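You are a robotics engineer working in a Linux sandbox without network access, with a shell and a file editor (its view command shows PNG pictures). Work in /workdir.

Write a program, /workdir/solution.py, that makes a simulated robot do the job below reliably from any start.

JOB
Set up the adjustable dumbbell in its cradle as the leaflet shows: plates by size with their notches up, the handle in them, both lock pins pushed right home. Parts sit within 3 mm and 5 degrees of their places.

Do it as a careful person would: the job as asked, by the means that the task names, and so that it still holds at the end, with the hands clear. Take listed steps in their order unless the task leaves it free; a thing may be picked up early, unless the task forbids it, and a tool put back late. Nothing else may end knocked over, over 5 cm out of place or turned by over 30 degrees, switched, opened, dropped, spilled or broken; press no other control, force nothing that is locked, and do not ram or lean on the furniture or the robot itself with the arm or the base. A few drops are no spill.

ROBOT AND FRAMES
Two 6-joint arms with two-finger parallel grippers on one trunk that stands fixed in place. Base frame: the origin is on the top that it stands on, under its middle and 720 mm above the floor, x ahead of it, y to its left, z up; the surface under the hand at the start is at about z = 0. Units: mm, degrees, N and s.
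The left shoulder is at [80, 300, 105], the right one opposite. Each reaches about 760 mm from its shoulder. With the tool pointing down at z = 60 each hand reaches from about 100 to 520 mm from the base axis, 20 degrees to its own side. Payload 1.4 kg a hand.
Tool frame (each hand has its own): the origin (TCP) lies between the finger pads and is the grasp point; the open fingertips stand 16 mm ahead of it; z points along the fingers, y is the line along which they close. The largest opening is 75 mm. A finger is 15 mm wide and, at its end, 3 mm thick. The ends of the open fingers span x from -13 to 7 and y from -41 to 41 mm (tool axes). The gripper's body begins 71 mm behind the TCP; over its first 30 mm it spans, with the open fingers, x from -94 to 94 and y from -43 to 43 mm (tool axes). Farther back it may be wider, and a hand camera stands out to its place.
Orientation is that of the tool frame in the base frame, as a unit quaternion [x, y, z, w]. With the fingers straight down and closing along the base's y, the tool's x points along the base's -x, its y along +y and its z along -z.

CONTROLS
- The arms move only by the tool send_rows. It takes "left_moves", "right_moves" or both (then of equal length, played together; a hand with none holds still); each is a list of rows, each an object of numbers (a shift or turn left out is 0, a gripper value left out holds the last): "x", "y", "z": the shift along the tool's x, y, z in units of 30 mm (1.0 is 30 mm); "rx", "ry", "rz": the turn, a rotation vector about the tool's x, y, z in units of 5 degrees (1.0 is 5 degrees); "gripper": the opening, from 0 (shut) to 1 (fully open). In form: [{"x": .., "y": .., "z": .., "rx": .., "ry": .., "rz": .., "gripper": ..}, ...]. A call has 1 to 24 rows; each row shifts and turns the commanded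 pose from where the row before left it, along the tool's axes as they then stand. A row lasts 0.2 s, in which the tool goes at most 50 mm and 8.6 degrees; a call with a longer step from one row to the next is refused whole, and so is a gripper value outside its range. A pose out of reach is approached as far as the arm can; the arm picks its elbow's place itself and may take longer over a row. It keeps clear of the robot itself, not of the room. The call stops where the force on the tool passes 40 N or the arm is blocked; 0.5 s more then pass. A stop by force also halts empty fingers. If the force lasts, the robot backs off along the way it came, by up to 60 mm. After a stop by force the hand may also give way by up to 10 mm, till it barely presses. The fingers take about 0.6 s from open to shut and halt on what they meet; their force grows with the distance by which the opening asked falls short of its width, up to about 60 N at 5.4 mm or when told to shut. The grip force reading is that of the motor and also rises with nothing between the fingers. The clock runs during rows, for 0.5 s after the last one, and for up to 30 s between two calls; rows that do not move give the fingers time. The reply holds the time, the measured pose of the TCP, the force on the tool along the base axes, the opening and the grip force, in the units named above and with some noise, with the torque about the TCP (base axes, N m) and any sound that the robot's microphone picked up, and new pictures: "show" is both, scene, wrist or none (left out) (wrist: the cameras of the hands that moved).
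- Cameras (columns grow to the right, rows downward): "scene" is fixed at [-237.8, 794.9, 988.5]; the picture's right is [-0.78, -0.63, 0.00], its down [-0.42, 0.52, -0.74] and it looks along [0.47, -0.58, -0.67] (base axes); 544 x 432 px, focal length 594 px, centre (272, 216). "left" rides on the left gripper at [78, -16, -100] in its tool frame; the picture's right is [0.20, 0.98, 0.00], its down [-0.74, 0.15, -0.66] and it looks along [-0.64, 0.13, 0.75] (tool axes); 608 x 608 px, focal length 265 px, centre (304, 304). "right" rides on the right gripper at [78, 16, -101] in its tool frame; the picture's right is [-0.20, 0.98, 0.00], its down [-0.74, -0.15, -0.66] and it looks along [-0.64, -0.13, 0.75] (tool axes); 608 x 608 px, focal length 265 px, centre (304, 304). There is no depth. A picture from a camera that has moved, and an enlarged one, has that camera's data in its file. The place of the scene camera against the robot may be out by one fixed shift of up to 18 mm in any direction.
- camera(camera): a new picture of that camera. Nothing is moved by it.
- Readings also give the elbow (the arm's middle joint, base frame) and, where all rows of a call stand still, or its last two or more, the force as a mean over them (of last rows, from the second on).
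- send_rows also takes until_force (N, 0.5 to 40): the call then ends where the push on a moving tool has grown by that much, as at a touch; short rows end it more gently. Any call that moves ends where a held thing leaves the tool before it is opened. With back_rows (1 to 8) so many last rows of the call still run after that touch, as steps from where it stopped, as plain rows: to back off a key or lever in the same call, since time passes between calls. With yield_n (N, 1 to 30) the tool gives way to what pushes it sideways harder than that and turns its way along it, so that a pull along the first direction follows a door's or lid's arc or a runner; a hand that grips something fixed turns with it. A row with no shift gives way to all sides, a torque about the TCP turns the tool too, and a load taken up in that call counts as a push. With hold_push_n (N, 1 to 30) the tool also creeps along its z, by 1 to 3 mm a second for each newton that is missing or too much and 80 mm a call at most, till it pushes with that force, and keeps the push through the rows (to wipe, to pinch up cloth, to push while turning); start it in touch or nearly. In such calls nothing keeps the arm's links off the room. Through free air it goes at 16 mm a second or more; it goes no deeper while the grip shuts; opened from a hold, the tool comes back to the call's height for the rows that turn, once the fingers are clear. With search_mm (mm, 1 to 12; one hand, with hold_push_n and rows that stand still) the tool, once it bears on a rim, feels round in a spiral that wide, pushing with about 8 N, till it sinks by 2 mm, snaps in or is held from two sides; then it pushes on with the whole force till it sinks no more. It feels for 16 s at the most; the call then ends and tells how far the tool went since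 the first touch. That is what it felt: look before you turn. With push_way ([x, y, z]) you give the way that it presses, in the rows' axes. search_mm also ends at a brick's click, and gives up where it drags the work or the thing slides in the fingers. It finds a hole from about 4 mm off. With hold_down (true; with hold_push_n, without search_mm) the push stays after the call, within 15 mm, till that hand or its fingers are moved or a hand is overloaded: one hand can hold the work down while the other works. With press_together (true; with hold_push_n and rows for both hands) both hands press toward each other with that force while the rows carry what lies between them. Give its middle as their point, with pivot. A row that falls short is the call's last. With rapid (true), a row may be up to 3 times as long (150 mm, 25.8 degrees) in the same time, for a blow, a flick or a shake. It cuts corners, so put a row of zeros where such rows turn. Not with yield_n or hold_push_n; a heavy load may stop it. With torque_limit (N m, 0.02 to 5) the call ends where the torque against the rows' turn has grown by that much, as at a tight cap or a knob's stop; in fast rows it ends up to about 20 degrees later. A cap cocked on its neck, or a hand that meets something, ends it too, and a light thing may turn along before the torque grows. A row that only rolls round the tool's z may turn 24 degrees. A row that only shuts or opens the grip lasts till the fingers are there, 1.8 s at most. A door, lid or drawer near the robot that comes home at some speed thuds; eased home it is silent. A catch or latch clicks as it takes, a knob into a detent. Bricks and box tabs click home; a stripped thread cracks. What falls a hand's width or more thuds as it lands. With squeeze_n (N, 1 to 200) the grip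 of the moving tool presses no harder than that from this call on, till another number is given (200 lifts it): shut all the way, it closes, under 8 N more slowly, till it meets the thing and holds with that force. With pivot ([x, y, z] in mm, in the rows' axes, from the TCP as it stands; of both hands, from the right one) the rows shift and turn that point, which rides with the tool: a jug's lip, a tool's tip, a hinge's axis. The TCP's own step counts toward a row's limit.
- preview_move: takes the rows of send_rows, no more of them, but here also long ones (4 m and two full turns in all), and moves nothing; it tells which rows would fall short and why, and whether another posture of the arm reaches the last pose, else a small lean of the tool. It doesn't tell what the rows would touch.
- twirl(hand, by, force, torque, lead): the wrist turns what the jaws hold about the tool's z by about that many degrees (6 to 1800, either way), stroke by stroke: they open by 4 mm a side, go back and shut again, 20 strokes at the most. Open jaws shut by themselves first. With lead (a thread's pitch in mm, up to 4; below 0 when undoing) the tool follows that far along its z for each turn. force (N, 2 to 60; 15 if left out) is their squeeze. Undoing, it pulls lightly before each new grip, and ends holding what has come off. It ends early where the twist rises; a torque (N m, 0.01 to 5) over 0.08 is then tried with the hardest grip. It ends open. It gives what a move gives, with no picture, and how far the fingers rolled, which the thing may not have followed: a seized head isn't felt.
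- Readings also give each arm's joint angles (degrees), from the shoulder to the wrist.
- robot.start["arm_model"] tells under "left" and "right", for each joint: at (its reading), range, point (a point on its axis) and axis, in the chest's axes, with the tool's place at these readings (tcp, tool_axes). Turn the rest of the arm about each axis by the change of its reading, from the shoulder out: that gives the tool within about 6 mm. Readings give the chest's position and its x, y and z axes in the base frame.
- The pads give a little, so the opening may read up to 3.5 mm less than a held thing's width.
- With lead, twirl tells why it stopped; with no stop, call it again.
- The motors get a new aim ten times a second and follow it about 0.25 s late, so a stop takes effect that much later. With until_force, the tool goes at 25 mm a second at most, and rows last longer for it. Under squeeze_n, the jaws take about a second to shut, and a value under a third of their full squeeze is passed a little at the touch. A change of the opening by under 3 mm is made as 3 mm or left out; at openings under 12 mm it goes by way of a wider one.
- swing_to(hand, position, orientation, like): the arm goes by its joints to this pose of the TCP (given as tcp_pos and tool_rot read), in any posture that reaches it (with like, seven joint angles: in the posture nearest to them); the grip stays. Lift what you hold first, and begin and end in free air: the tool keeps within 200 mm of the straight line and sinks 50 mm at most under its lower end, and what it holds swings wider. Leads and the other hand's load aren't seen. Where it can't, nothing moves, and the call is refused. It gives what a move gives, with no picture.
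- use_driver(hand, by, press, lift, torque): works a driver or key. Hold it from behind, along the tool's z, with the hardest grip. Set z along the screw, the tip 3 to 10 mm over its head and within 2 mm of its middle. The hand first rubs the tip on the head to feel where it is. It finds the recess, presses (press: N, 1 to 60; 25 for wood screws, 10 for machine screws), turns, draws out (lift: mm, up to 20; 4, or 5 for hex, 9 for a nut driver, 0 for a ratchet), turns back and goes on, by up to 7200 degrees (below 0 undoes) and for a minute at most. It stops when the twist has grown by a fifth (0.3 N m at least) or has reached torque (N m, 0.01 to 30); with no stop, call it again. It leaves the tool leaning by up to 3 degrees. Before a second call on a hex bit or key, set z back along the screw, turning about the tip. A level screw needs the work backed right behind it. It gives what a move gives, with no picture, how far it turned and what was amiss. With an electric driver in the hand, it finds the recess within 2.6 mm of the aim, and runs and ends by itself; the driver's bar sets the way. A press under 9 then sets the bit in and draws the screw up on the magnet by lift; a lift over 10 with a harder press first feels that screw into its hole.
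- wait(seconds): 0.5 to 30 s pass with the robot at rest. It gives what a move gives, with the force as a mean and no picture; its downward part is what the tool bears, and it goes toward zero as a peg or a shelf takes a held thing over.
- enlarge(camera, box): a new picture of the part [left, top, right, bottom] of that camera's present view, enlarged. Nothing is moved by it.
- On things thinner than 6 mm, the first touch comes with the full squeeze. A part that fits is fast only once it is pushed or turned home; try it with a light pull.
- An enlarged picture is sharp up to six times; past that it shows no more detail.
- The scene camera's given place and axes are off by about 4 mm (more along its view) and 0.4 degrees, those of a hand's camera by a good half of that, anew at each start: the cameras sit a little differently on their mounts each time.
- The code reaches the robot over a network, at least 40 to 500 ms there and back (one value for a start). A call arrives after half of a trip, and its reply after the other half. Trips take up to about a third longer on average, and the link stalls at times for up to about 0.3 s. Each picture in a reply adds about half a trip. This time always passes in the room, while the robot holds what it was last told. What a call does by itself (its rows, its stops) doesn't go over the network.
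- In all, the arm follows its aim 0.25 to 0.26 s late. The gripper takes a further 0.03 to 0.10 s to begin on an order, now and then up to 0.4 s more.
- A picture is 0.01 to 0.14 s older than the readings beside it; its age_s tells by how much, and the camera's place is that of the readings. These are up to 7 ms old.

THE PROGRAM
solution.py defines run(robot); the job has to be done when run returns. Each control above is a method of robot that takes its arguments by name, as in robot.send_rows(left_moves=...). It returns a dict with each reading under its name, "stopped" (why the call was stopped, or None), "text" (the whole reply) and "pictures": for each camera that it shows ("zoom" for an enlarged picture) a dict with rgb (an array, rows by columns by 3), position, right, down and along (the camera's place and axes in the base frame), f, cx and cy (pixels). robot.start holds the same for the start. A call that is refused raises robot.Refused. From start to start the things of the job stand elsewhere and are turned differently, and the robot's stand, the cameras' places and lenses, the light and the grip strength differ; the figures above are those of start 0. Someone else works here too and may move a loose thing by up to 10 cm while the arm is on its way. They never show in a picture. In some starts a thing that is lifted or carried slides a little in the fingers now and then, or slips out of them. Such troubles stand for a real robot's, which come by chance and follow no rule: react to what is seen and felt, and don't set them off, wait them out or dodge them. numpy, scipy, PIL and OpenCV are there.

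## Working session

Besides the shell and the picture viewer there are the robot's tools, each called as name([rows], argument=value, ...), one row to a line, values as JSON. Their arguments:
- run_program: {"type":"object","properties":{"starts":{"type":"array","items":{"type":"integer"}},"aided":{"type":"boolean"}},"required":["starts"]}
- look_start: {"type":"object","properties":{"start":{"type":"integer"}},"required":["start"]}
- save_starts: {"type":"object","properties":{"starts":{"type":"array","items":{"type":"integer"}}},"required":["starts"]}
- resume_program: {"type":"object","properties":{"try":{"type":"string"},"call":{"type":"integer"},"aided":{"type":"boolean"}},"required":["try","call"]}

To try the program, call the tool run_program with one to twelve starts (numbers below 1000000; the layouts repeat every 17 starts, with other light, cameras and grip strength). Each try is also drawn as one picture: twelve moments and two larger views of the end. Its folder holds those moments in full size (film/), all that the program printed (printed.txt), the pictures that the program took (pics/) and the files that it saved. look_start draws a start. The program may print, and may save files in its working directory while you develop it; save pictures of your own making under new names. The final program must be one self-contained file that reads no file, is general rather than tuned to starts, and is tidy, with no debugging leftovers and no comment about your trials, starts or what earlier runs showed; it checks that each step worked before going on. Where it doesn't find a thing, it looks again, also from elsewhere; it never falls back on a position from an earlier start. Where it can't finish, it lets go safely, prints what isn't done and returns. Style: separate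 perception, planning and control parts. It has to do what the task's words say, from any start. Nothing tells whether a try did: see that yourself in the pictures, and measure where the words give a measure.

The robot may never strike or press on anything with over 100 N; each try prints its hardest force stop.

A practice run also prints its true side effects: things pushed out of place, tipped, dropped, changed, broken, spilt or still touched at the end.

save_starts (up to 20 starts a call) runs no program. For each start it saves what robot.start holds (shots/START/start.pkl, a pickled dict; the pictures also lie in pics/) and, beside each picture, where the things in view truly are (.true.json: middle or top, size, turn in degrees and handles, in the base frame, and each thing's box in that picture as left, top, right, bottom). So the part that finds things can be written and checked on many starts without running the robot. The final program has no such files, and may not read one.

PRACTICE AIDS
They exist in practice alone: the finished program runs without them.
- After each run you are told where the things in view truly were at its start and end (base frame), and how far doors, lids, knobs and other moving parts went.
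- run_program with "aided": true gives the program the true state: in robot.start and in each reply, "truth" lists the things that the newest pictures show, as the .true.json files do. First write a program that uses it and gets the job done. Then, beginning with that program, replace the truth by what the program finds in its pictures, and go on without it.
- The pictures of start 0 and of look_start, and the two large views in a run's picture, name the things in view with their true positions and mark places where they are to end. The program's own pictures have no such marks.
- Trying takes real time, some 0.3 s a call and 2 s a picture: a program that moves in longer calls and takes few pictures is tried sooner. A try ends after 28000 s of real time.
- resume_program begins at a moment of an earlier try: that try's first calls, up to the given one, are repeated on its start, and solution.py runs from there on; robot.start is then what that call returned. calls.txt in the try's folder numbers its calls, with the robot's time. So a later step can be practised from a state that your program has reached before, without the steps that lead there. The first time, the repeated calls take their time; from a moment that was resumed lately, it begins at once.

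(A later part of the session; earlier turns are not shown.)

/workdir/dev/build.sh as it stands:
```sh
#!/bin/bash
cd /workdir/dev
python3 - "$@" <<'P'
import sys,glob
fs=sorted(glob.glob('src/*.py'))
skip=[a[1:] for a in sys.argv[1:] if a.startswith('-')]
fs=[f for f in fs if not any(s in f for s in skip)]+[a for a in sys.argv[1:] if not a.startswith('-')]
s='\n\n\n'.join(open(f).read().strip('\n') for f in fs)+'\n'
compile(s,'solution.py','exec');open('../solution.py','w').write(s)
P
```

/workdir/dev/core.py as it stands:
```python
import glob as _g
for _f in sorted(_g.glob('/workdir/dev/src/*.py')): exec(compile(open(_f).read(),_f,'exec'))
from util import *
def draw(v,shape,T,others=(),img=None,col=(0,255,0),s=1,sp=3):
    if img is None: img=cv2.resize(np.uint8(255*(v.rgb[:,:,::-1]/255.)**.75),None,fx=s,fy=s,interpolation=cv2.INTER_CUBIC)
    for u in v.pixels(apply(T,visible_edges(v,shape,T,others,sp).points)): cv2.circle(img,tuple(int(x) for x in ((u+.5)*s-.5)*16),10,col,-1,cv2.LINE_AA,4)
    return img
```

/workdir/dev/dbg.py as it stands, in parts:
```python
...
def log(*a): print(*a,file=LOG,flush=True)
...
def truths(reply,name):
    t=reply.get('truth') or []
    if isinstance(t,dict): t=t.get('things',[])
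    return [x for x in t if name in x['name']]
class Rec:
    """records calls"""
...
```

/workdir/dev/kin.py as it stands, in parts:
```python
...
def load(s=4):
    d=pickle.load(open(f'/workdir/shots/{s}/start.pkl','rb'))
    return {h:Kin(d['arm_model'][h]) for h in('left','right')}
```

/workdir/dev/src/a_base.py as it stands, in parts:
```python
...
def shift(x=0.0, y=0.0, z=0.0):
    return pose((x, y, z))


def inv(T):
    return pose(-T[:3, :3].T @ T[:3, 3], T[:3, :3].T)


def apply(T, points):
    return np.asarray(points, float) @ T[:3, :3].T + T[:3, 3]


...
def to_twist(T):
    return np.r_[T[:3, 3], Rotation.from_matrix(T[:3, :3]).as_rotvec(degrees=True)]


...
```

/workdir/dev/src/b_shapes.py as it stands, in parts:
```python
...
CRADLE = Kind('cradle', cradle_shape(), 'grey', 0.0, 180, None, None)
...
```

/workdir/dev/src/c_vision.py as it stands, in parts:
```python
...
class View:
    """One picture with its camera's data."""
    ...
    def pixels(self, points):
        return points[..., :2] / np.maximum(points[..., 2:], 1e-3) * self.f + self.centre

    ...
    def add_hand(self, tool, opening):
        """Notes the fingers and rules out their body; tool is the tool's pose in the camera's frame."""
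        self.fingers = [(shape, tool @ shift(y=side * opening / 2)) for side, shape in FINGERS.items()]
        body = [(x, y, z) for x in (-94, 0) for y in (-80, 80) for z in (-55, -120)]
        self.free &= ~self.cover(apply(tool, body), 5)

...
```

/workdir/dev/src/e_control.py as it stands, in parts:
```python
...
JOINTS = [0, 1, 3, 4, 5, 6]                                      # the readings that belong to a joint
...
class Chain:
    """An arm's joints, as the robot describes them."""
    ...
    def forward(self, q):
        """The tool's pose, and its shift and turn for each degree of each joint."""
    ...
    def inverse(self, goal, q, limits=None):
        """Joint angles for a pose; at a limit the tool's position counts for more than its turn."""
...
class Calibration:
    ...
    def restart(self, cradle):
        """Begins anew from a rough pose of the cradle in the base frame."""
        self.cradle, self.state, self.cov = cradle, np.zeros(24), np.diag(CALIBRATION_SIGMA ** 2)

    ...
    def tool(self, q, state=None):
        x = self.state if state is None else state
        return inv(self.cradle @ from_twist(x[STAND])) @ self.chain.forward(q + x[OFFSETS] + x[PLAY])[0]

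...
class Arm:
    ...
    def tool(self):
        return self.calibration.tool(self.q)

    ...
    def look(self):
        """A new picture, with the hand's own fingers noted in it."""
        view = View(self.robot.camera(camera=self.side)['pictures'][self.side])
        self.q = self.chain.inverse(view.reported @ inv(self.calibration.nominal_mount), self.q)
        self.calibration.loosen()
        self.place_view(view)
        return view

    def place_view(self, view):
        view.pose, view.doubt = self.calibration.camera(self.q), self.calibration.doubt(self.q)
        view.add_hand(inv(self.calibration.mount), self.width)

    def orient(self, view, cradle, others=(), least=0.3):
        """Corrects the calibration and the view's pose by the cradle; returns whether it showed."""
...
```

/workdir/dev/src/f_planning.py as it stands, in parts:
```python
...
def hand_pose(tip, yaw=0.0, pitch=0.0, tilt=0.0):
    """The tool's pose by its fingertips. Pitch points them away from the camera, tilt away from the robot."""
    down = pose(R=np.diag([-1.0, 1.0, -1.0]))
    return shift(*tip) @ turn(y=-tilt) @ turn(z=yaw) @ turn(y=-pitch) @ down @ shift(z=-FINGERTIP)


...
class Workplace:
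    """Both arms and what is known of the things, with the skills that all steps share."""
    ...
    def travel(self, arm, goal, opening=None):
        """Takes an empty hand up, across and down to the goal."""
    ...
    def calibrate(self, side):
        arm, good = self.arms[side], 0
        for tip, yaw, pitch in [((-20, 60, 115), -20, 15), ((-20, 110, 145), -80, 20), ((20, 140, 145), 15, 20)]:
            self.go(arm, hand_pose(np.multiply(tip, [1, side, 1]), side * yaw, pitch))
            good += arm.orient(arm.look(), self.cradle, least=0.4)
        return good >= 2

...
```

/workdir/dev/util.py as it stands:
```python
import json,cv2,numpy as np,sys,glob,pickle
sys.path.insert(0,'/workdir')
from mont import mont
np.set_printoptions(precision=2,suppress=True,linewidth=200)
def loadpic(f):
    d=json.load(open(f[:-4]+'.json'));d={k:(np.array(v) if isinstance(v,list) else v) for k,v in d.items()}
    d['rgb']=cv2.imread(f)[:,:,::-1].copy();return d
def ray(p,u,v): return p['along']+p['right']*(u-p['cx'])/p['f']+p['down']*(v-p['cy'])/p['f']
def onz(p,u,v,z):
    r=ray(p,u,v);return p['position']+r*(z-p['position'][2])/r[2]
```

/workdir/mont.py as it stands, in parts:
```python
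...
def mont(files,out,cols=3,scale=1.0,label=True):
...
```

View /tmp/a.png

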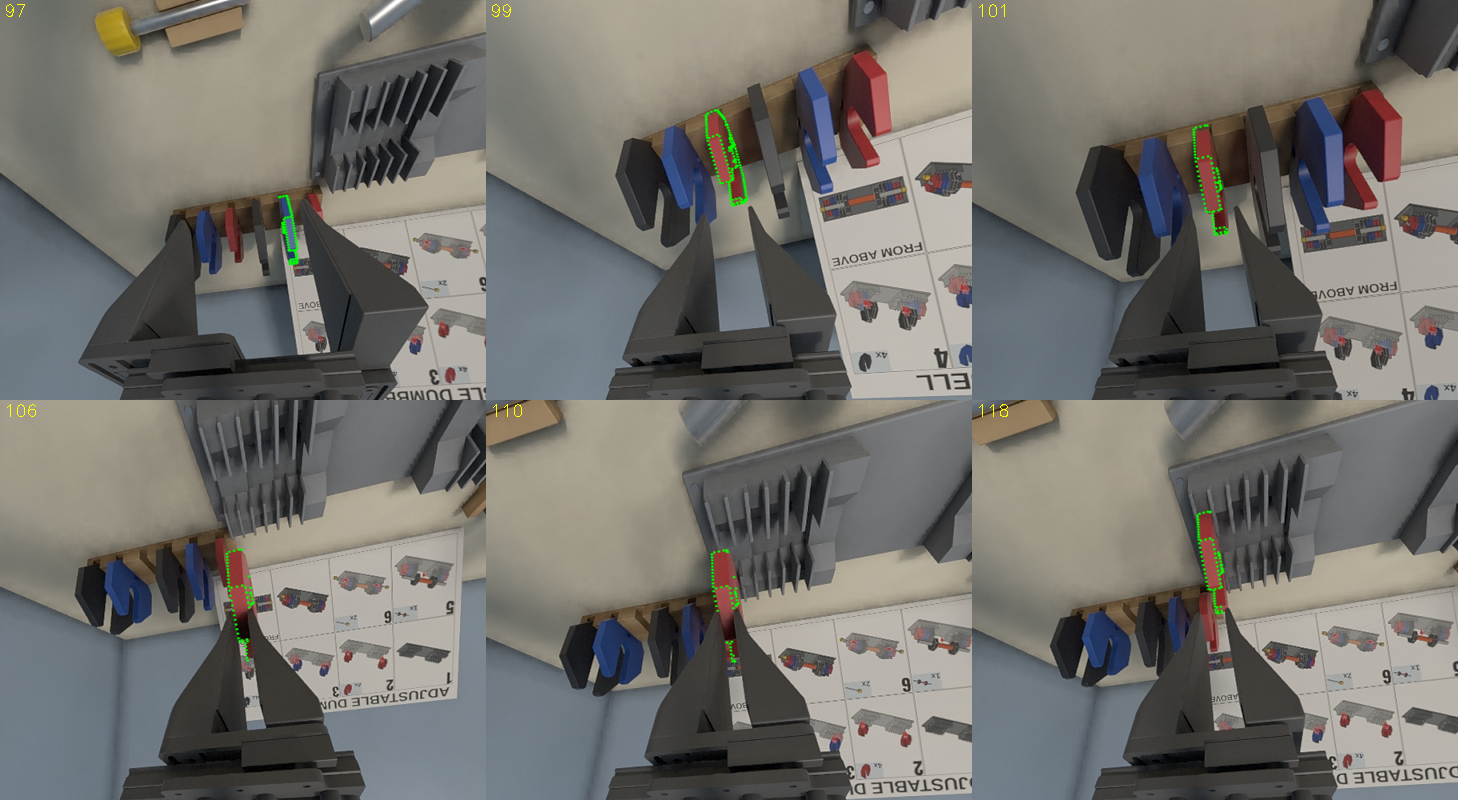

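```bash
cd /workdir/dev; python3 - <<'P'
import json
t=json.load(open('../shots/1/pics/000_scene.true.json'))
print([ (x['name'],x['centre'],x['size'],x['yaw']) for x in t['things'] if 'plate' not in x['name']], [k for k in t])
P
cat > e10.py <<'P'
def run(r):
    global robot
    robot=Rec(r);work=Workplace(robot);out=[]
    ys=[t['centre'][1] for t in truths(robot.start,'weight plate')]
    t=truths(robot.start,'small weight plate');y0=min((-20,-70,-120),key=lambda c:sum(min(abs(abs(x['centre'][1]-c)-d) for d in(180,294)) for x in t))
    C=shift(350,y0,0);log('C',y0)
    def keep(tag,arm,v,pic=None):
        out.append(dict(tag=tag,side=arm.side,pic=pic or robot.last['pictures'][arm.side],pose=v.pose,doubt=v.doubt,mount=arm.calibration.mount,width=arm.width,truth=robot.truth,C=C))
    for side in(1,-1):
        arm=work.arms[side]
        work.travel(arm,hand_pose((345,side*110,150),0,15),75);v=arm.look();keep('first',arm,v)
        arm.calibration.restart(C);arm.place_view(v);ok=arm.orient(v,work.cradle,least=.42);log(side,'first',ok,work.calibrate(side))
        for tag,P in[('rackA',hand_pose((90,side*275,165),0,15)),('rackB',hand_pose((100,side*205,165),0,15)),('pin',hand_pose((-100,side*270,150),0,10)),
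                     ('pin2',hand_pose((-70,side*260,150),-side*70,10)),('handle',hand_pose((-130,side*70,150),-side*60,10)),('watch',hand_pose((0,side*235,215),-90*side,35,18))]:
            try: work.travel(arm,P,75)
            except Trouble as e: log(e)
            v=arm.look();ok=arm.orient(v,work.cradle);keep(tag,arm,v);log(tag,ok,(arm.tool[:3,3]-P[:3,3]).round(1),arm.q.round())
        u=v.pixels(apply(inv(v.pose),[0,-side*120,100]));h=80
        z=robot.enlarge(camera=arm.side,box=[int(u[0]-h),int(u[1]-h),int(u[0]+h),int(u[1]+h)]);p=z['pictures']['zoom'];keep('zoom',arm,v,p);log(z['text'][:300],p['rgb'].shape,p['f'],p['cx'],p['cy'],u)
    for o in out: o['pic']=dict(o['pic'],rgb=cv2.imencode('.png',o['pic']['rgb'])[1])
    pickle.dump(out,open('survey.pkl','wb'))
P
./build.sh dbg.py e10.py
```

```text
[('lock pin', [230.0, 268.0, 12.0], [24.0, 24.0, 118.0], -1.0), ('lock pin', [230.0, -308.0, 12.0], [24.0, 24.0, 118.0], -179.0), ('dumbbell handle', [189.0, -31.0, 40.0], [324.0, 80.0, 80.0], -65.0), ('steel handle weight', [230.0, 495.0, 50.0], [12.0, 12.0, 90.0], -90.0)] ['time_s', 'things']
```

run_program(starts=[2,3,5,28,40,59], aided=true)

```text
start 2: the program ran to its end; ended at 70 s after 44 calls; force stops 0; side effects: none; picture: runs/016_start2/film.png
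truly, at the start (base frame, mm): large weight plate middle [455.0, 262.0, 57.0], turned -90.0 degrees; large weight plate middle [455.0, 148.0, 57.0], turned -90.0 degrees; medium weight plate middle [455.0, 300.0, 51.0], turned -90.0 degrees; medium weight plate middle [455.0, 186.0, 51.0], turned -90.0 degrees; small weight plate middle [455.0, 110.0, 45.0], turned -90.0 degrees; small weight plate middle [455.0, 224.0, 45.0], turned -90.0 degrees; lock pin middle [230.0, 218.0, 12.0], turned -1.0 degrees; large weight plate middle [455.0, -440.0, 57.0], turned -90.0 degrees; large weight plate middle [455.0, -326.0, 57.0], turned -90.0 degrees; medium weight plate middle [455.0, -288.0, 51.0], turned -90.0 degrees; medium weight plate middle [455.0, -402.0, 51.0], turned -90.0 degrees; small weight plate middle [455.0, -250.0, 45.0], turned -90.0 degrees; small weight plate middle [455.0, -364.0, 45.0], turned -90.0 degrees; lock pin middle [230.0, -358.0, 12.0], turned -179.0 degrees; dumbbell handle middle [249.0, -92.0, 40.0], turned 87.0 degrees; steel handle weight middle [230.0, 445.0, 50.0], turned -90.0 degrees
truly, at the end (base frame, mm): large weight plate middle [455.0, 262.0, 57.0], turned -90.0 degrees; large weight plate middle [455.0, 148.0, 57.0], turned -90.0 degrees; medium weight plate middle [455.0, 300.0, 51.0], turned -90.0 degrees; medium weight plate middle [455.0, 186.0, 51.0], turned -90.0 degrees; small weight plate middle [455.0, 110.0, 45.0], turned -90.0 degrees; small weight plate middle [455.0, 224.0, 45.0], turned -90.0 degrees; lock pin middle [230.0, 218.0, 12.0], turned -1.0 degrees; large weight plate middle [455.0, -440.0, 57.0], turned -90.0 degrees; large weight plate middle [455.0, -326.0, 57.0], turned -90.0 degrees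; medium weight plate middle [455.0, -288.0, 51.0], turned -90.0 degrees; medium weight plate middle [455.0, -402.0, 51.0], turned -90.0 degrees; small weight plate middle [455.0, -250.0, 45.0], turned -90.0 degrees; small weight plate middle [455.0, -364.0, 45.0], turned -90.0 degrees; lock pin middle [230.0, -358.0, 12.0], turned -179.0 degrees; dumbbell handle middle [249.0, -92.0, 40.0], turned 87.0 degrees; steel handle weight middle [230.0, 445.0, 50.0], turned -90.0 degrees

start 3: the program ran to its end; ended at 70 s after 44 calls; force stops 0; side effects: none; picture: runs/016_start3/film.png
truly, at the start (base frame, mm): large weight plate middle [455.0, 312.0, 57.0], turned -90.0 degrees; large weight plate middle [455.0, 198.0, 57.0], turned -90.0 degrees; medium weight plate middle [455.0, 350.0, 51.0], turned -90.0 degrees; medium weight plate middle [455.0, 236.0, 51.0], turned -90.0 degrees; small weight plate middle [455.0, 160.0, 45.0], turned -90.0 degrees; small weight plate middle [455.0, 274.0, 45.0], turned -90.0 degrees; lock pin middle [230.0, 268.0, 12.0], turned -1.0 degrees; large weight plate middle [455.0, -390.0, 57.0], turned -90.0 degrees; large weight plate middle [455.0, -276.0, 57.0], turned -90.0 degrees; medium weight plate middle [455.0, -238.0, 51.0], turned -90.0 degrees; medium weight plate middle [455.0, -352.0, 51.0], turned -90.0 degrees; small weight plate middle [455.0, -200.0, 45.0], turned -90.0 degrees; small weight plate middle [455.0, -314.0, 45.0], turned -90.0 degrees; lock pin middle [230.0, -308.0, 12.0], turned -179.0 degrees; dumbbell handle middle [203.0, -51.0, 40.0], turned 68.0 degrees; steel handle weight middle [230.0, 495.0, 50.0], turned -90.0 degrees
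truly, at the end (base frame, mm): large weight plate middle [455.0, 312.0, 57.0], turned -90.0 degrees; large weight plate middle [455.0, 198.0, 57.0], turned -90.0 degrees; medium weight plate middle [455.0, 350.0, 51.0], turned -90.0 degrees; medium weight plate middle [455.0, 236.0, 51.0], turned -90.0 degrees; small weight plate middle [455.0, 160.0, 45.0], turned -90.0 degrees; small weight plate middle [455.0, 274.0, 45.0], turned -90.0 degrees; lock pin middle [230.0, 268.0, 12.0], turned -1.0 degrees; large weight plate middle [455.0, -390.0, 57.0], turned -90.0 degrees; large weight plate middle [455.0, -276.0, 57.0], turned -90.0 degrees; medium weight plate middle [455.0, -238.0, 51.0], turned -90.0 degrees; medium weight plate middle [455.0, -352.0, 51.0], turned -90.0 degrees; small weight plate middle [455.0, -200.0, 45.0], turned -90.0 degrees; small weight plate middle [455.0, -314.0, 45.0], turned -90.0 degrees; lock pin middle [230.0, -308.0, 12.0], turned -179.0 degrees; dumbbell handle middle [203.0, -51.0, 40.0], turned 68.0 degrees; steel handle weight middle [230.0, 495.0, 50.0], turned -90.0 degrees

start 5: the program ran to its end; ended at 84 s after 44 calls; force stops 0; side effects: none; picture: runs/016_start5/film.png
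truly, at the start (base frame, mm): large weight plate middle [455.0, 312.0, 57.0], turned -90.0 degrees; large weight plate middle [455.0, 198.0, 57.0], turned -90.0 degrees; medium weight plate middle [455.0, 350.0, 51.0], turned -90.0 degrees; medium weight plate middle [455.0, 236.0, 51.0], turned -90.0 degrees; small weight plate middle [455.0, 160.0, 45.0], turned -90.0 degrees; small weight plate middle [455.0, 274.0, 45.0], turned -90.0 degrees; lock pin middle [230.0, 268.0, 12.0], turned -1.0 degrees; large weight plate middle [455.0, -390.0, 57.0], turned -90.0 degrees; large weight plate middle [455.0, -276.0, 57.0], turned -90.0 degrees; medium weight plate middle [455.0, -238.0, 51.0], turned -90.0 degrees; medium weight plate middle [455.0, -352.0, 51.0], turned -90.0 degrees; small weight plate middle [455.0, -200.0, 45.0], turned -90.0 degrees; small weight plate middle [455.0, -314.0, 45.0], turned -90.0 degrees; lock pin middle [230.0, -308.0, 12.0], turned -179.0 degrees; dumbbell handle middle [175.0, -45.0, 40.0], turned -105.0 degrees; white rope cord middle [417.0, 565.0, 3.0]
truly, at the end (base frame, mm): large weight plate middle [455.0, 312.0, 57.0], turned -90.0 degrees; large weight plate middle [455.0, 198.0, 57.0], turned -90.0 degrees; medium weight plate middle [455.0, 350.0, 51.0], turned -90.0 degrees; medium weight plate middle [455.0, 236.0, 51.0], turned -90.0 degrees; small weight plate middle [455.0, 160.0, 45.0], turned -90.0 degrees; small weight plate middle [455.0, 274.0, 45.0], turned -90.0 degrees; lock pin middle [230.0, 268.0, 12.0], turned -1.0 degrees; large weight plate middle [455.0, -390.0, 57.0], turned -90.0 degrees; large weight plate middle [455.0, -276.0, 57.0], turned -90.0 degrees; medium weight plate middle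 [455.0, -238.0, 51.0], turned -90.0 degrees; medium weight plate middle [455.0, -352.0, 51.0], turned -90.0 degrees; small weight plate middle [455.0, -200.0, 45.0], turned -90.0 degrees; small weight plate middle [455.0, -314.0, 45.0], turned -90.0 degrees; lock pin middle [230.0, -308.0, 12.0], turned -179.0 degrees; dumbbell handle middle [175.0, -45.0, 40.0], turned -105.0 degrees; steel handle weight middle [230.0, 495.0, 50.0], turned -90.0 degrees

start 28: the program ran to its end; ended at 75 s after 44 calls; force stops 0; side effects: none; picture: runs/016_start28/film.png
truly, at the start (base frame, mm): large weight plate middle [455.0, 212.0, 57.0], turned -90.0 degrees; large weight plate middle [455.0, 98.0, 57.0], turned -90.0 degrees; medium weight plate middle [455.0, 250.0, 51.0], turned -90.0 degrees; medium weight plate middle [455.0, 136.0, 51.0], turned -90.0 degrees; small weight plate middle [455.0, 60.0, 45.0], turned -90.0 degrees; small weight plate middle [455.0, 174.0, 45.0], turned -90.0 degrees; lock pin middle [230.0, 168.0, 12.0], turned -1.0 degrees; large weight plate middle [455.0, -490.0, 57.0], turned -90.0 degrees; large weight plate middle [455.0, -376.0, 57.0], turned -90.0 degrees; medium weight plate middle [455.0, -338.0, 51.0], turned -90.0 degrees; medium weight plate middle [455.0, -452.0, 51.0], turned -90.0 degrees; small weight plate middle [455.0, -300.0, 45.0], turned -90.0 degrees; small weight plate middle [455.0, -414.0, 45.0], turned -90.0 degrees; lock pin middle [230.0, -408.0, 12.0], turned -179.0 degrees; dumbbell handle middle [140.0, -50.0, 40.0], turned 96.0 degrees; white rope cord middle [417.0, 465.0, 3.0]
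truly, at the end (base frame, mm): large weight plate middle [455.0, 212.0, 57.0], turned -90.0 degrees; large weight plate middle [455.0, 98.0, 57.0], turned -90.0 degrees; medium weight plate middle [455.0, 250.0, 51.0], turned -90.0 degrees; medium weight plate middle [455.0, 136.0, 51.0], turned -90.0 degrees; small weight plate middle [455.0, 60.0, 45.0], turned -90.0 degrees; small weight plate middle [455.0, 174.0, 45.0], turned -90.0 degrees; lock pin middle [230.0, 168.0, 12.0], turned -1.0 degrees; large weight plate middle [455.0, -490.0, 57.0], turned -90.0 degrees; large weight plate middle [455.0, -376.0, 57.0], turned -90.0 degrees; medium weight plate middle [455.0, -338.0, 51.0], turned -90.0 degrees; medium weight plate middle [455.0, -452.0, 51.0], turned -90.0 degrees; small weight plate middle [455.0, -300.0, 45.0], turned -90.0 degrees; small weight plate middle [455.0, -414.0, 45.0], turned -90.0 degrees; lock pin middle [230.0, -408.0, 12.0], turned -179.0 degrees; dumbbell handle middle [140.0, -50.0, 40.0], turned 96.0 degrees; steel handle weight middle [230.0, 395.0, 50.0], turned -90.0 degrees

start 40: the program ran to its end; ended at 70 s after 44 calls; force stops 0; side effects: none; picture: runs/016_start40/film.png
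truly, at the start (base frame, mm): large weight plate middle [455.0, 312.0, 57.0], turned -90.0 degrees; large weight plate middle [455.0, 198.0, 57.0], turned -90.0 degrees; medium weight plate middle [455.0, 350.0, 51.0], turned -90.0 degrees; medium weight plate middle [455.0, 236.0, 51.0], turned -90.0 degrees; small weight plate middle [455.0, 160.0, 45.0], turned -90.0 degrees; small weight plate middle [455.0, 274.0, 45.0], turned -90.0 degrees; lock pin middle [230.0, 268.0, 12.0], turned -1.0 degrees; large weight plate middle [455.0, -390.0, 57.0], turned -90.0 degrees; large weight plate middle [455.0, -276.0, 57.0], turned -90.0 degrees; medium weight plate middle [455.0, -238.0, 51.0], turned -90.0 degrees; medium weight plate middle [455.0, -352.0, 51.0], turned -90.0 degrees; small weight plate middle [455.0, -200.0, 45.0], turned -90.0 degrees; small weight plate middle [455.0, -314.0, 45.0], turned -90.0 degrees; lock pin middle [230.0, -308.0, 12.0], turned -179.0 degrees; dumbbell handle middle [224.0, -39.0, 40.0], turned 78.0 degrees; white rope cord middle [417.0, 565.0, 3.0]
truly, at the end (base frame, mm): large weight plate middle [455.0, 312.0, 57.0], turned -90.0 degrees; large weight plate middle [455.0, 198.0, 57.0], turned -90.0 degrees; medium weight plate middle [455.0, 350.0, 51.0], turned -90.0 degrees; medium weight plate middle [455.0, 236.0, 51.0], turned -90.0 degrees; small weight plate middle [455.0, 160.0, 45.0], turned -90.0 degrees; small weight plate middle [455.0, 274.0, 45.0], turned -90.0 degrees; lock pin middle [230.0, 268.0, 12.0], turned -1.0 degrees; large weight plate middle [455.0, -390.0, 57.0], turned -90.0 degrees; large weight plate middle [455.0, -276.0, 57.0], turned -90.0 degrees; medium weight plate middle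 [455.0, -238.0, 51.0], turned -90.0 degrees; medium weight plate middle [455.0, -352.0, 51.0], turned -90.0 degrees; small weight plate middle [455.0, -200.0, 45.0], turned -90.0 degrees; small weight plate middle [455.0, -314.0, 45.0], turned -90.0 degrees; lock pin middle [230.0, -308.0, 12.0], turned -179.0 degrees; dumbbell handle middle [224.0, -39.0, 40.0], turned 78.0 degrees; steel handle weight middle [230.0, 495.0, 50.0], turned -90.0 degrees

start 59: the program ran to its end; ended at 92 s after 44 calls; force stops 0; side effects: none; picture: runs/016_start59/film.png
truly, at the start (base frame, mm): large weight plate middle [455.0, 312.0, 57.0], turned -90.0 degrees; large weight plate middle [455.0, 198.0, 57.0], turned -90.0 degrees; medium weight plate middle [455.0, 350.0, 51.0], turned -90.0 degrees; medium weight plate middle [455.0, 236.0, 51.0], turned -90.0 degrees; small weight plate middle [455.0, 160.0, 45.0], turned -90.0 degrees; small weight plate middle [455.0, 274.0, 45.0], turned -90.0 degrees; lock pin middle [230.0, 268.0, 12.0], turned -1.0 degrees; large weight plate middle [455.0, -390.0, 57.0], turned -90.0 degrees; large weight plate middle [455.0, -276.0, 57.0], turned -90.0 degrees; medium weight plate middle [455.0, -238.0, 51.0], turned -90.0 degrees; medium weight plate middle [455.0, -352.0, 51.0], turned -90.0 degrees; small weight plate middle [455.0, -200.0, 45.0], turned -90.0 degrees; small weight plate middle [455.0, -314.0, 45.0], turned -90.0 degrees; lock pin middle [230.0, -308.0, 12.0], turned -179.0 degrees; dumbbell handle middle [217.0, 23.0, 40.0], turned -79.0 degrees; steel handle weight middle [230.0, 495.0, 50.0], turned -90.0 degrees
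truly, at the end (base frame, mm): large weight plate middle [455.0, 312.0, 57.0], turned -90.0 degrees; large weight plate middle [455.0, 198.0, 57.0], turned -90.0 degrees; medium weight plate middle [455.0, 350.0, 51.0], turned -90.0 degrees; medium weight plate middle [455.0, 236.0, 51.0], turned -90.0 degrees; small weight plate middle [455.0, 160.0, 45.0], turned -90.0 degrees; small weight plate middle [455.0, 274.0, 45.0], turned -90.0 degrees; lock pin middle [230.0, 268.0, 12.0], turned -1.0 degrees; large weight plate middle [455.0, -390.0, 57.0], turned -90.0 degrees; large weight plate middle [455.0, -276.0, 57.0], turned -90.0 degrees; medium weight plate middle [455.0, -238.0, 51.0], turned -90.0 degrees; medium weight plate middle [455.0, -352.0, 51.0], turned -90.0 degrees; small weight plate middle [455.0, -200.0, 45.0], turned -90.0 degrees; small weight plate middle [455.0, -314.0, 45.0], turned -90.0 degrees; lock pin middle [230.0, -308.0, 12.0], turned -179.0 degrees; dumbbell handle middle [217.0, 23.0, 40.0], turned -79.0 degrees; steel handle weight middle [230.0, 495.0, 50.0], turned -90.0 degrees
```

```bash
cd /workdir/dev; export OMP_NUM_THREADS=1 OPENBLAS_NUM_THREADS=1; cat ../runs/016_start28/log.txt | cut -c1-250; grep -h -E "first|False|stopped" ../runs/016_*/log.txt | cut -c1-120
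cat > sv.py <<'P'
from core import *
def survey(s):
    out=pickle.load(open(f'../runs/016_start{s}/survey.pkl','rb'));vs={}
    for o in out:
        p=dict(o['pic']);p['rgb']=cv2.imdecode(p['rgb'],1);v=View(p);v.pose,v.doubt=o['pose'],o['doubt'];v.add_hand(inv(o['mount']),o['width'])
        t=o['truth'];v.truth=t['things'] if isinstance(t,dict) else t;v.C=o['C'];v.o=o;v.pic=p;vs[o['tag'],o['side'][0]]=v
    return vs
STARTS=[2,3,5,28,40,59]
def img(v,s=1): return cv2.resize(np.uint8(255*(v.rgb[:,:,::-1]/255.)**.7),None,fx=s,fy=s,interpolation=cv2.INTER_AREA if s<1 else cv2.INTER_CUBIC)
if __name__=='__main__':
    vs=survey(28);mont([cv2.resize(img(v),(400,400),interpolation=cv2.INTER_AREA) for k,v in vs.items() if k[1]=='l'],'/tmp/a.png',4)
P
python3 -W ignore sv.py
```

```text
C -120
1 first True True
rackA True [-0.8 -0.6 -0. ] [22. 24. 61. 77. 97. 23.]
rackB False [14.4 -9.4  3.3] [30. 39. 36. 83. 99. 31.]
pin True [-11.3   8.4  -2.8] [ 40.  -9. 103.  77.  98.  40.]
pin2 True [-4.9  4.6 -0.6] [ 39.  -2.  96.  74.  86. -29.]
handle True [6.  2.3 1.3] [67. 27. 59. 80. 93.  8.]
watch True [-2.2 -0.1 -5. ] [ 29. -11.  97.  58.  69. -60.]
3.80 times; it has an f, cx and cy of its own (608, 608, 3) 1005.8 459.8 391.4 [263.83 281.07]
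-1 first True True
rackA True [-0.2  0.6  2.7] [-14.  30.  54.  86.  86. -12.]
rackB True [ 2.5  0.6 -0.3] [-4. 29. 55. 85. 89. -2.]
pin True [0.7 1.1 1.3] [-22.  -9. 104.  81.  86. -21.]
pin2 True [-2.4  0.7 -1. ] [-15.  -7. 102.  86.  81. -83.]
handle True [ 2.1  2.5 -2.3] [ 32. -11. 106.  82.  85. -27.]
watch True [ 1.3  0.  -1.1] [ -26.   -5.   92.   86.   50. -115.]
3.80 times; it has an f, cx and cy of its own (608, 608, 3) 1005.8 64.6 330.6 [367.45 297.4 ]
1 first True True
-1 first True True
1 first True True
rackB False [14.4 -9.4  3.3] [30. 39. 36. 83. 99. 31.]
-1 first True True
1 first True True
-1 first True True
1 first True True
-1 first True True
1 first True True
-1 first True True
1 first True True
-1 first True True
```

View /tmp/a.png

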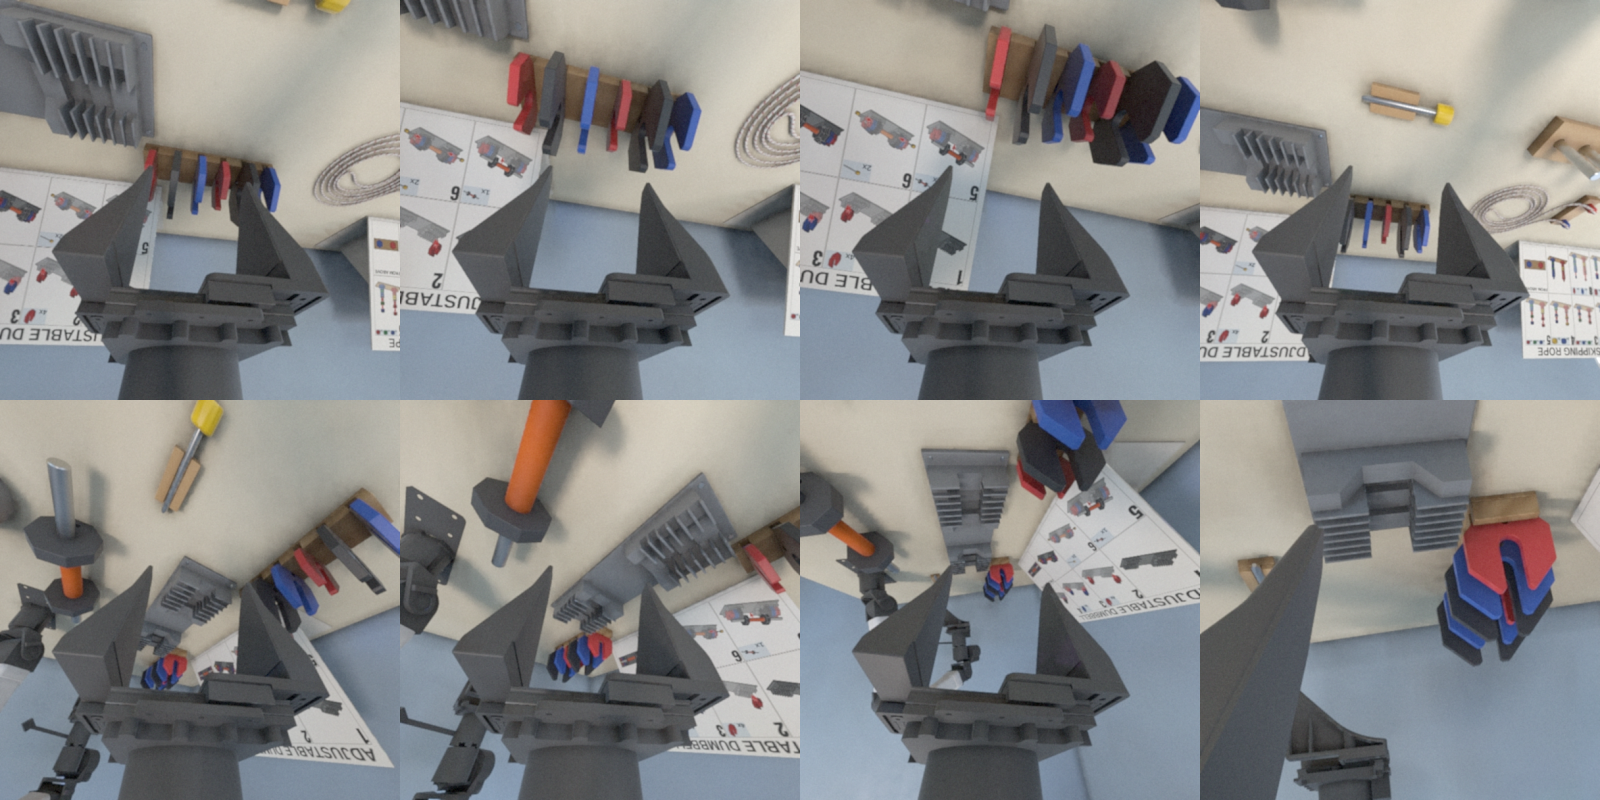

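```bash
cd /workdir/dev; export OMP_NUM_THREADS=1 OPENBLAS_NUM_THREADS=1; cat > /tmp/t.py <<'P'
import sys;sys.path.insert(0,'/workdir/dev')
from sv import *
calls=None
st=pickle.load(open('../shots/0/start.pkl','rb'));print(np.array(st['arm_model']['left']['range'])[JOINTS].T)
vs=survey(28)
mont([cv2.resize(draw(v,CRADLE.shape,inv(v.pose)),(500,500),interpolation=cv2.INTER_AREA) for k,v in vs.items() if k[1]=='l' and k[0] in('rackA','rackB','pin')],'/tmp/a.png',3)
for k,v in vs.items(): print(k,np.sqrt(np.diag(v.doubt)), to_twist(inv(v.reported)@v.C@v.pose))
P
python3 -W ignore /tmp/t.py; sed -n 8,22p ../runs/016_start28/calls.txt | cut -c1-220
```

```text
[[-148.  -88.    2.  -88.    2. -118.]
 [ 173.  118.  175.   88.  178.  118.]]
('first', 'l') [46.62 44.19 23.43  4.11  5.05 10.63] [-186.9   171.69  269.24   -0.     -0.     -0.  ]
('rackA', 'l') [0.37 0.41 0.87 0.13 0.17 0.15] [ 5.5   4.41  3.28  4.04 -0.19  1.75]
('rackB', 'l') [2.09 1.74 1.77 0.22 0.28 0.24] [6.92 2.69 3.28 3.86 0.08 2.18]
('pin', 'l') [0.43 0.32 0.44 0.11 0.13 0.11] [9.48 8.26 3.52 3.41 0.78 2.5 ]
('pin2', 'l') [0.32 0.47 0.38 0.08 0.14 0.1 ] [12.3   0.24 -5.21  3.36 -2.35 -1.09]
('handle', 'l') [0.22 0.11 0.24 0.06 0.11 0.07] [16.91  0.19 -4.44  4.17 -0.38  0.84]
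('watch', 'l') [0.24 0.46 0.37 0.07 0.14 0.08] [ 6.89 -8.74 -5.05  1.5  -2.47 -3.13]
('zoom', 'l') [0.24 0.46 0.37 0.07 0.14 0.08] [ 6.89 -8.74 -5.05  1.5  -2.48 -3.13]
('first', 'r') [46.54 44.16 23.51  4.11  5.05 10.63] [-50.07 210.9  299.86   0.     0.    -0.  ]
('rackA', 'r') [0.35 0.46 0.7  0.15 0.18 0.17] [-5.38 -7.79 -5.56 -5.81  0.78 -1.44]
('rackB', 'r') [0.36 0.33 0.73 0.13 0.14 0.16] [-3.38 -7.99 -5.6  -5.76  1.22 -0.6 ]
('pin', 'r') [0.35 0.26 0.41 0.12 0.11 0.1 ] [-8.62 -8.25 -3.99 -5.88  0.14 -1.99]
('pin2', 'r') [0.28 0.44 0.34 0.09 0.13 0.09] [ 3.9  -2.51 -9.48 -1.69 -3.03 -5.26]
('handle', 'r') [0.2  0.1  0.21 0.06 0.08 0.06] [12.54 -5.    1.83 -5.4  -0.36 -2.26]
('watch', 'r') [0.2  0.42 0.31 0.08 0.11 0.08] [  0.56  10.88 -13.36   1.26   0.03  -6.4 ]
('zoom', 'r') [0.2  0.42 0.31 0.08 0.11 0.08] [  0.59  10.9  -13.27   1.26   0.03  -6.4 ]
8 18.0 s send_rows
9 18.2 s camera
10 20.8 s send_rows
11 21.0 s camera
12 23.0 s send_rows
13 23.2 s camera
14 26.5 s send_rows
15 26.6 s camera
16 30.5 s send_rows
17 30.6 s camera
18 33.6 s send_rows
19 33.7 s camera
20 36.9 s send_rows
21 37.0 s camera
22 37.4 s enlarge
```

View /tmp/a.png

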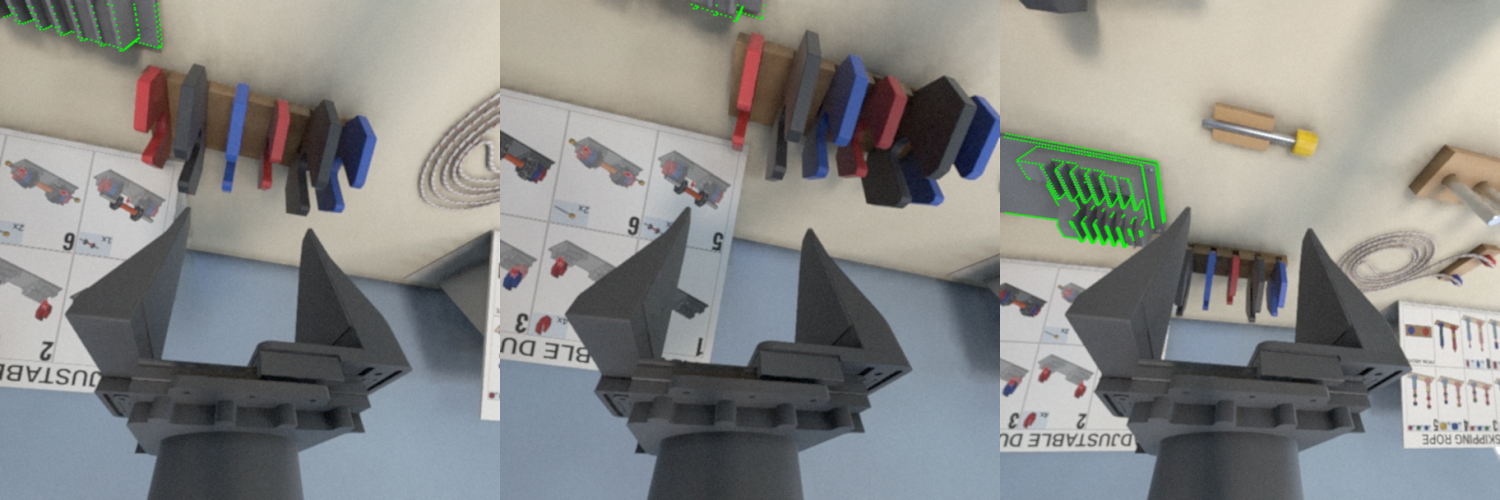

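```bash
cd /workdir/dev; export OMP_NUM_THREADS=1 OPENBLAS_NUM_THREADS=1; cat > /tmp/t.py <<'P'
import sys;sys.path.insert(0,'/workdir/dev')
from sv import *
st=pickle.load(open('../shots/11/start.pkl','rb'));K=Chain(st['arm_model']['left'],shift(z=105))
vs=survey(28)
for tag,P in (('rackA',hand_pose((90,275,165),0,15)),('rackB',hand_pose((100,205,165),0,15))):
    v=vs[tag,'l'];M=inv(v.o['mount']);G=v.reported@inv(v.pose)@P
    q0=K.inverse(v.reported@M,K.at);q=K.inverse(G,q0);ql=K.inverse(G,q0,K.limits+[2.5,-2.5]);print(q0,q,ql,K.forward(ql)[0][:3,3]-G[:3,3])
P
python3 -W ignore /tmp/t.py; grep -h rack ../runs/016_*/log.txt
```

```text
[22.17 24.64 59.92 77.2  96.74 22.67] [22.17 25.28 58.91 77.95 97.02 22.53] [22.17 25.28 58.91 77.95 97.02 22.53] [ 0. -0. -0.]
[30.35 40.21 34.23 84.12 99.03 30.52] [30.22 41.01 33.09 88.97 98.86 30.51] [30.22 38.26 38.13 85.5  98.83 30.4 ] [-0.02  0.01 -0.03]
rackA True [-0.7 -1.1  1.9] [15. 23. 62. 80. 95. 15.]
rackB True [-2.4  2.  -1.5] [23. 33. 46. 86. 97. 24.]
rackA True [0.2 2.2 2.2] [-8. 20. 67. 76. 88. -4.]
rackB True [ 0.  -3.1  0.7] [ 3. 21. 65. 77. 91.  6.]
rackA True [-0.8 -0.6 -0. ] [22. 24. 61. 77. 97. 23.]
rackB False [14.4 -9.4  3.3] [30. 39. 36. 83. 99. 31.]
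rackA True [-0.2  0.6  2.7] [-14.  30.  54.  86.  86. -12.]
rackB True [ 2.5  0.6 -0.3] [-4. 29. 55. 85. 89. -2.]
rackA True [-0.8 -1.9  1.8] [ 7. 18. 68. 76. 92. 10.]
rackB True [0.8 4.6 0.6] [16. 25. 58. 79. 95. 19.]
rackA True [1.6 0.5 1.2] [ 1. 21. 65. 77. 91. -0.]
rackB True [ 0.3 -1.9 -0.4] [11. 25. 60. 79. 94. 10.]
rackA True [0.2 0.  0.4] [ 7. 20. 67. 76. 93.  7.]
rackB True [0.8 1.8 0.1] [17. 27. 58. 79. 95. 17.]
rackA True [2.  1.7 1.6] [ 1. 24. 63. 80. 89. -2.]
rackB True [ 0.3 -2.7  0.3] [11. 27. 58. 82. 92.  8.]
rackA True [-0.8  0.8  0.6] [ 6. 20. 68. 75. 90.  7.]
rackB True [-0.8  1.9 -0.7] [16. 26. 59. 78. 94. 17.]
rackA True [-1.1 -0.2  0.9] [ 1. 25. 60. 84. 91.  3.]
rackB True [ 0.  -1.1  0. ] [11. 30. 53. 86. 94. 13.]
rackA True [ 0.5 -2.1  0.9] [ 7. 22. 64. 79. 91.  8.]
rackB True [ 0.5  1.2 -0.2] [16. 28. 55. 82. 93. 17.]
rackA True [ 0.5 -1.7  0.6] [ 0. 27. 58. 85. 89. -1.]
rackB True [-1.4  1.1 -0.7] [11. 30. 53. 86. 92.  9.]
```

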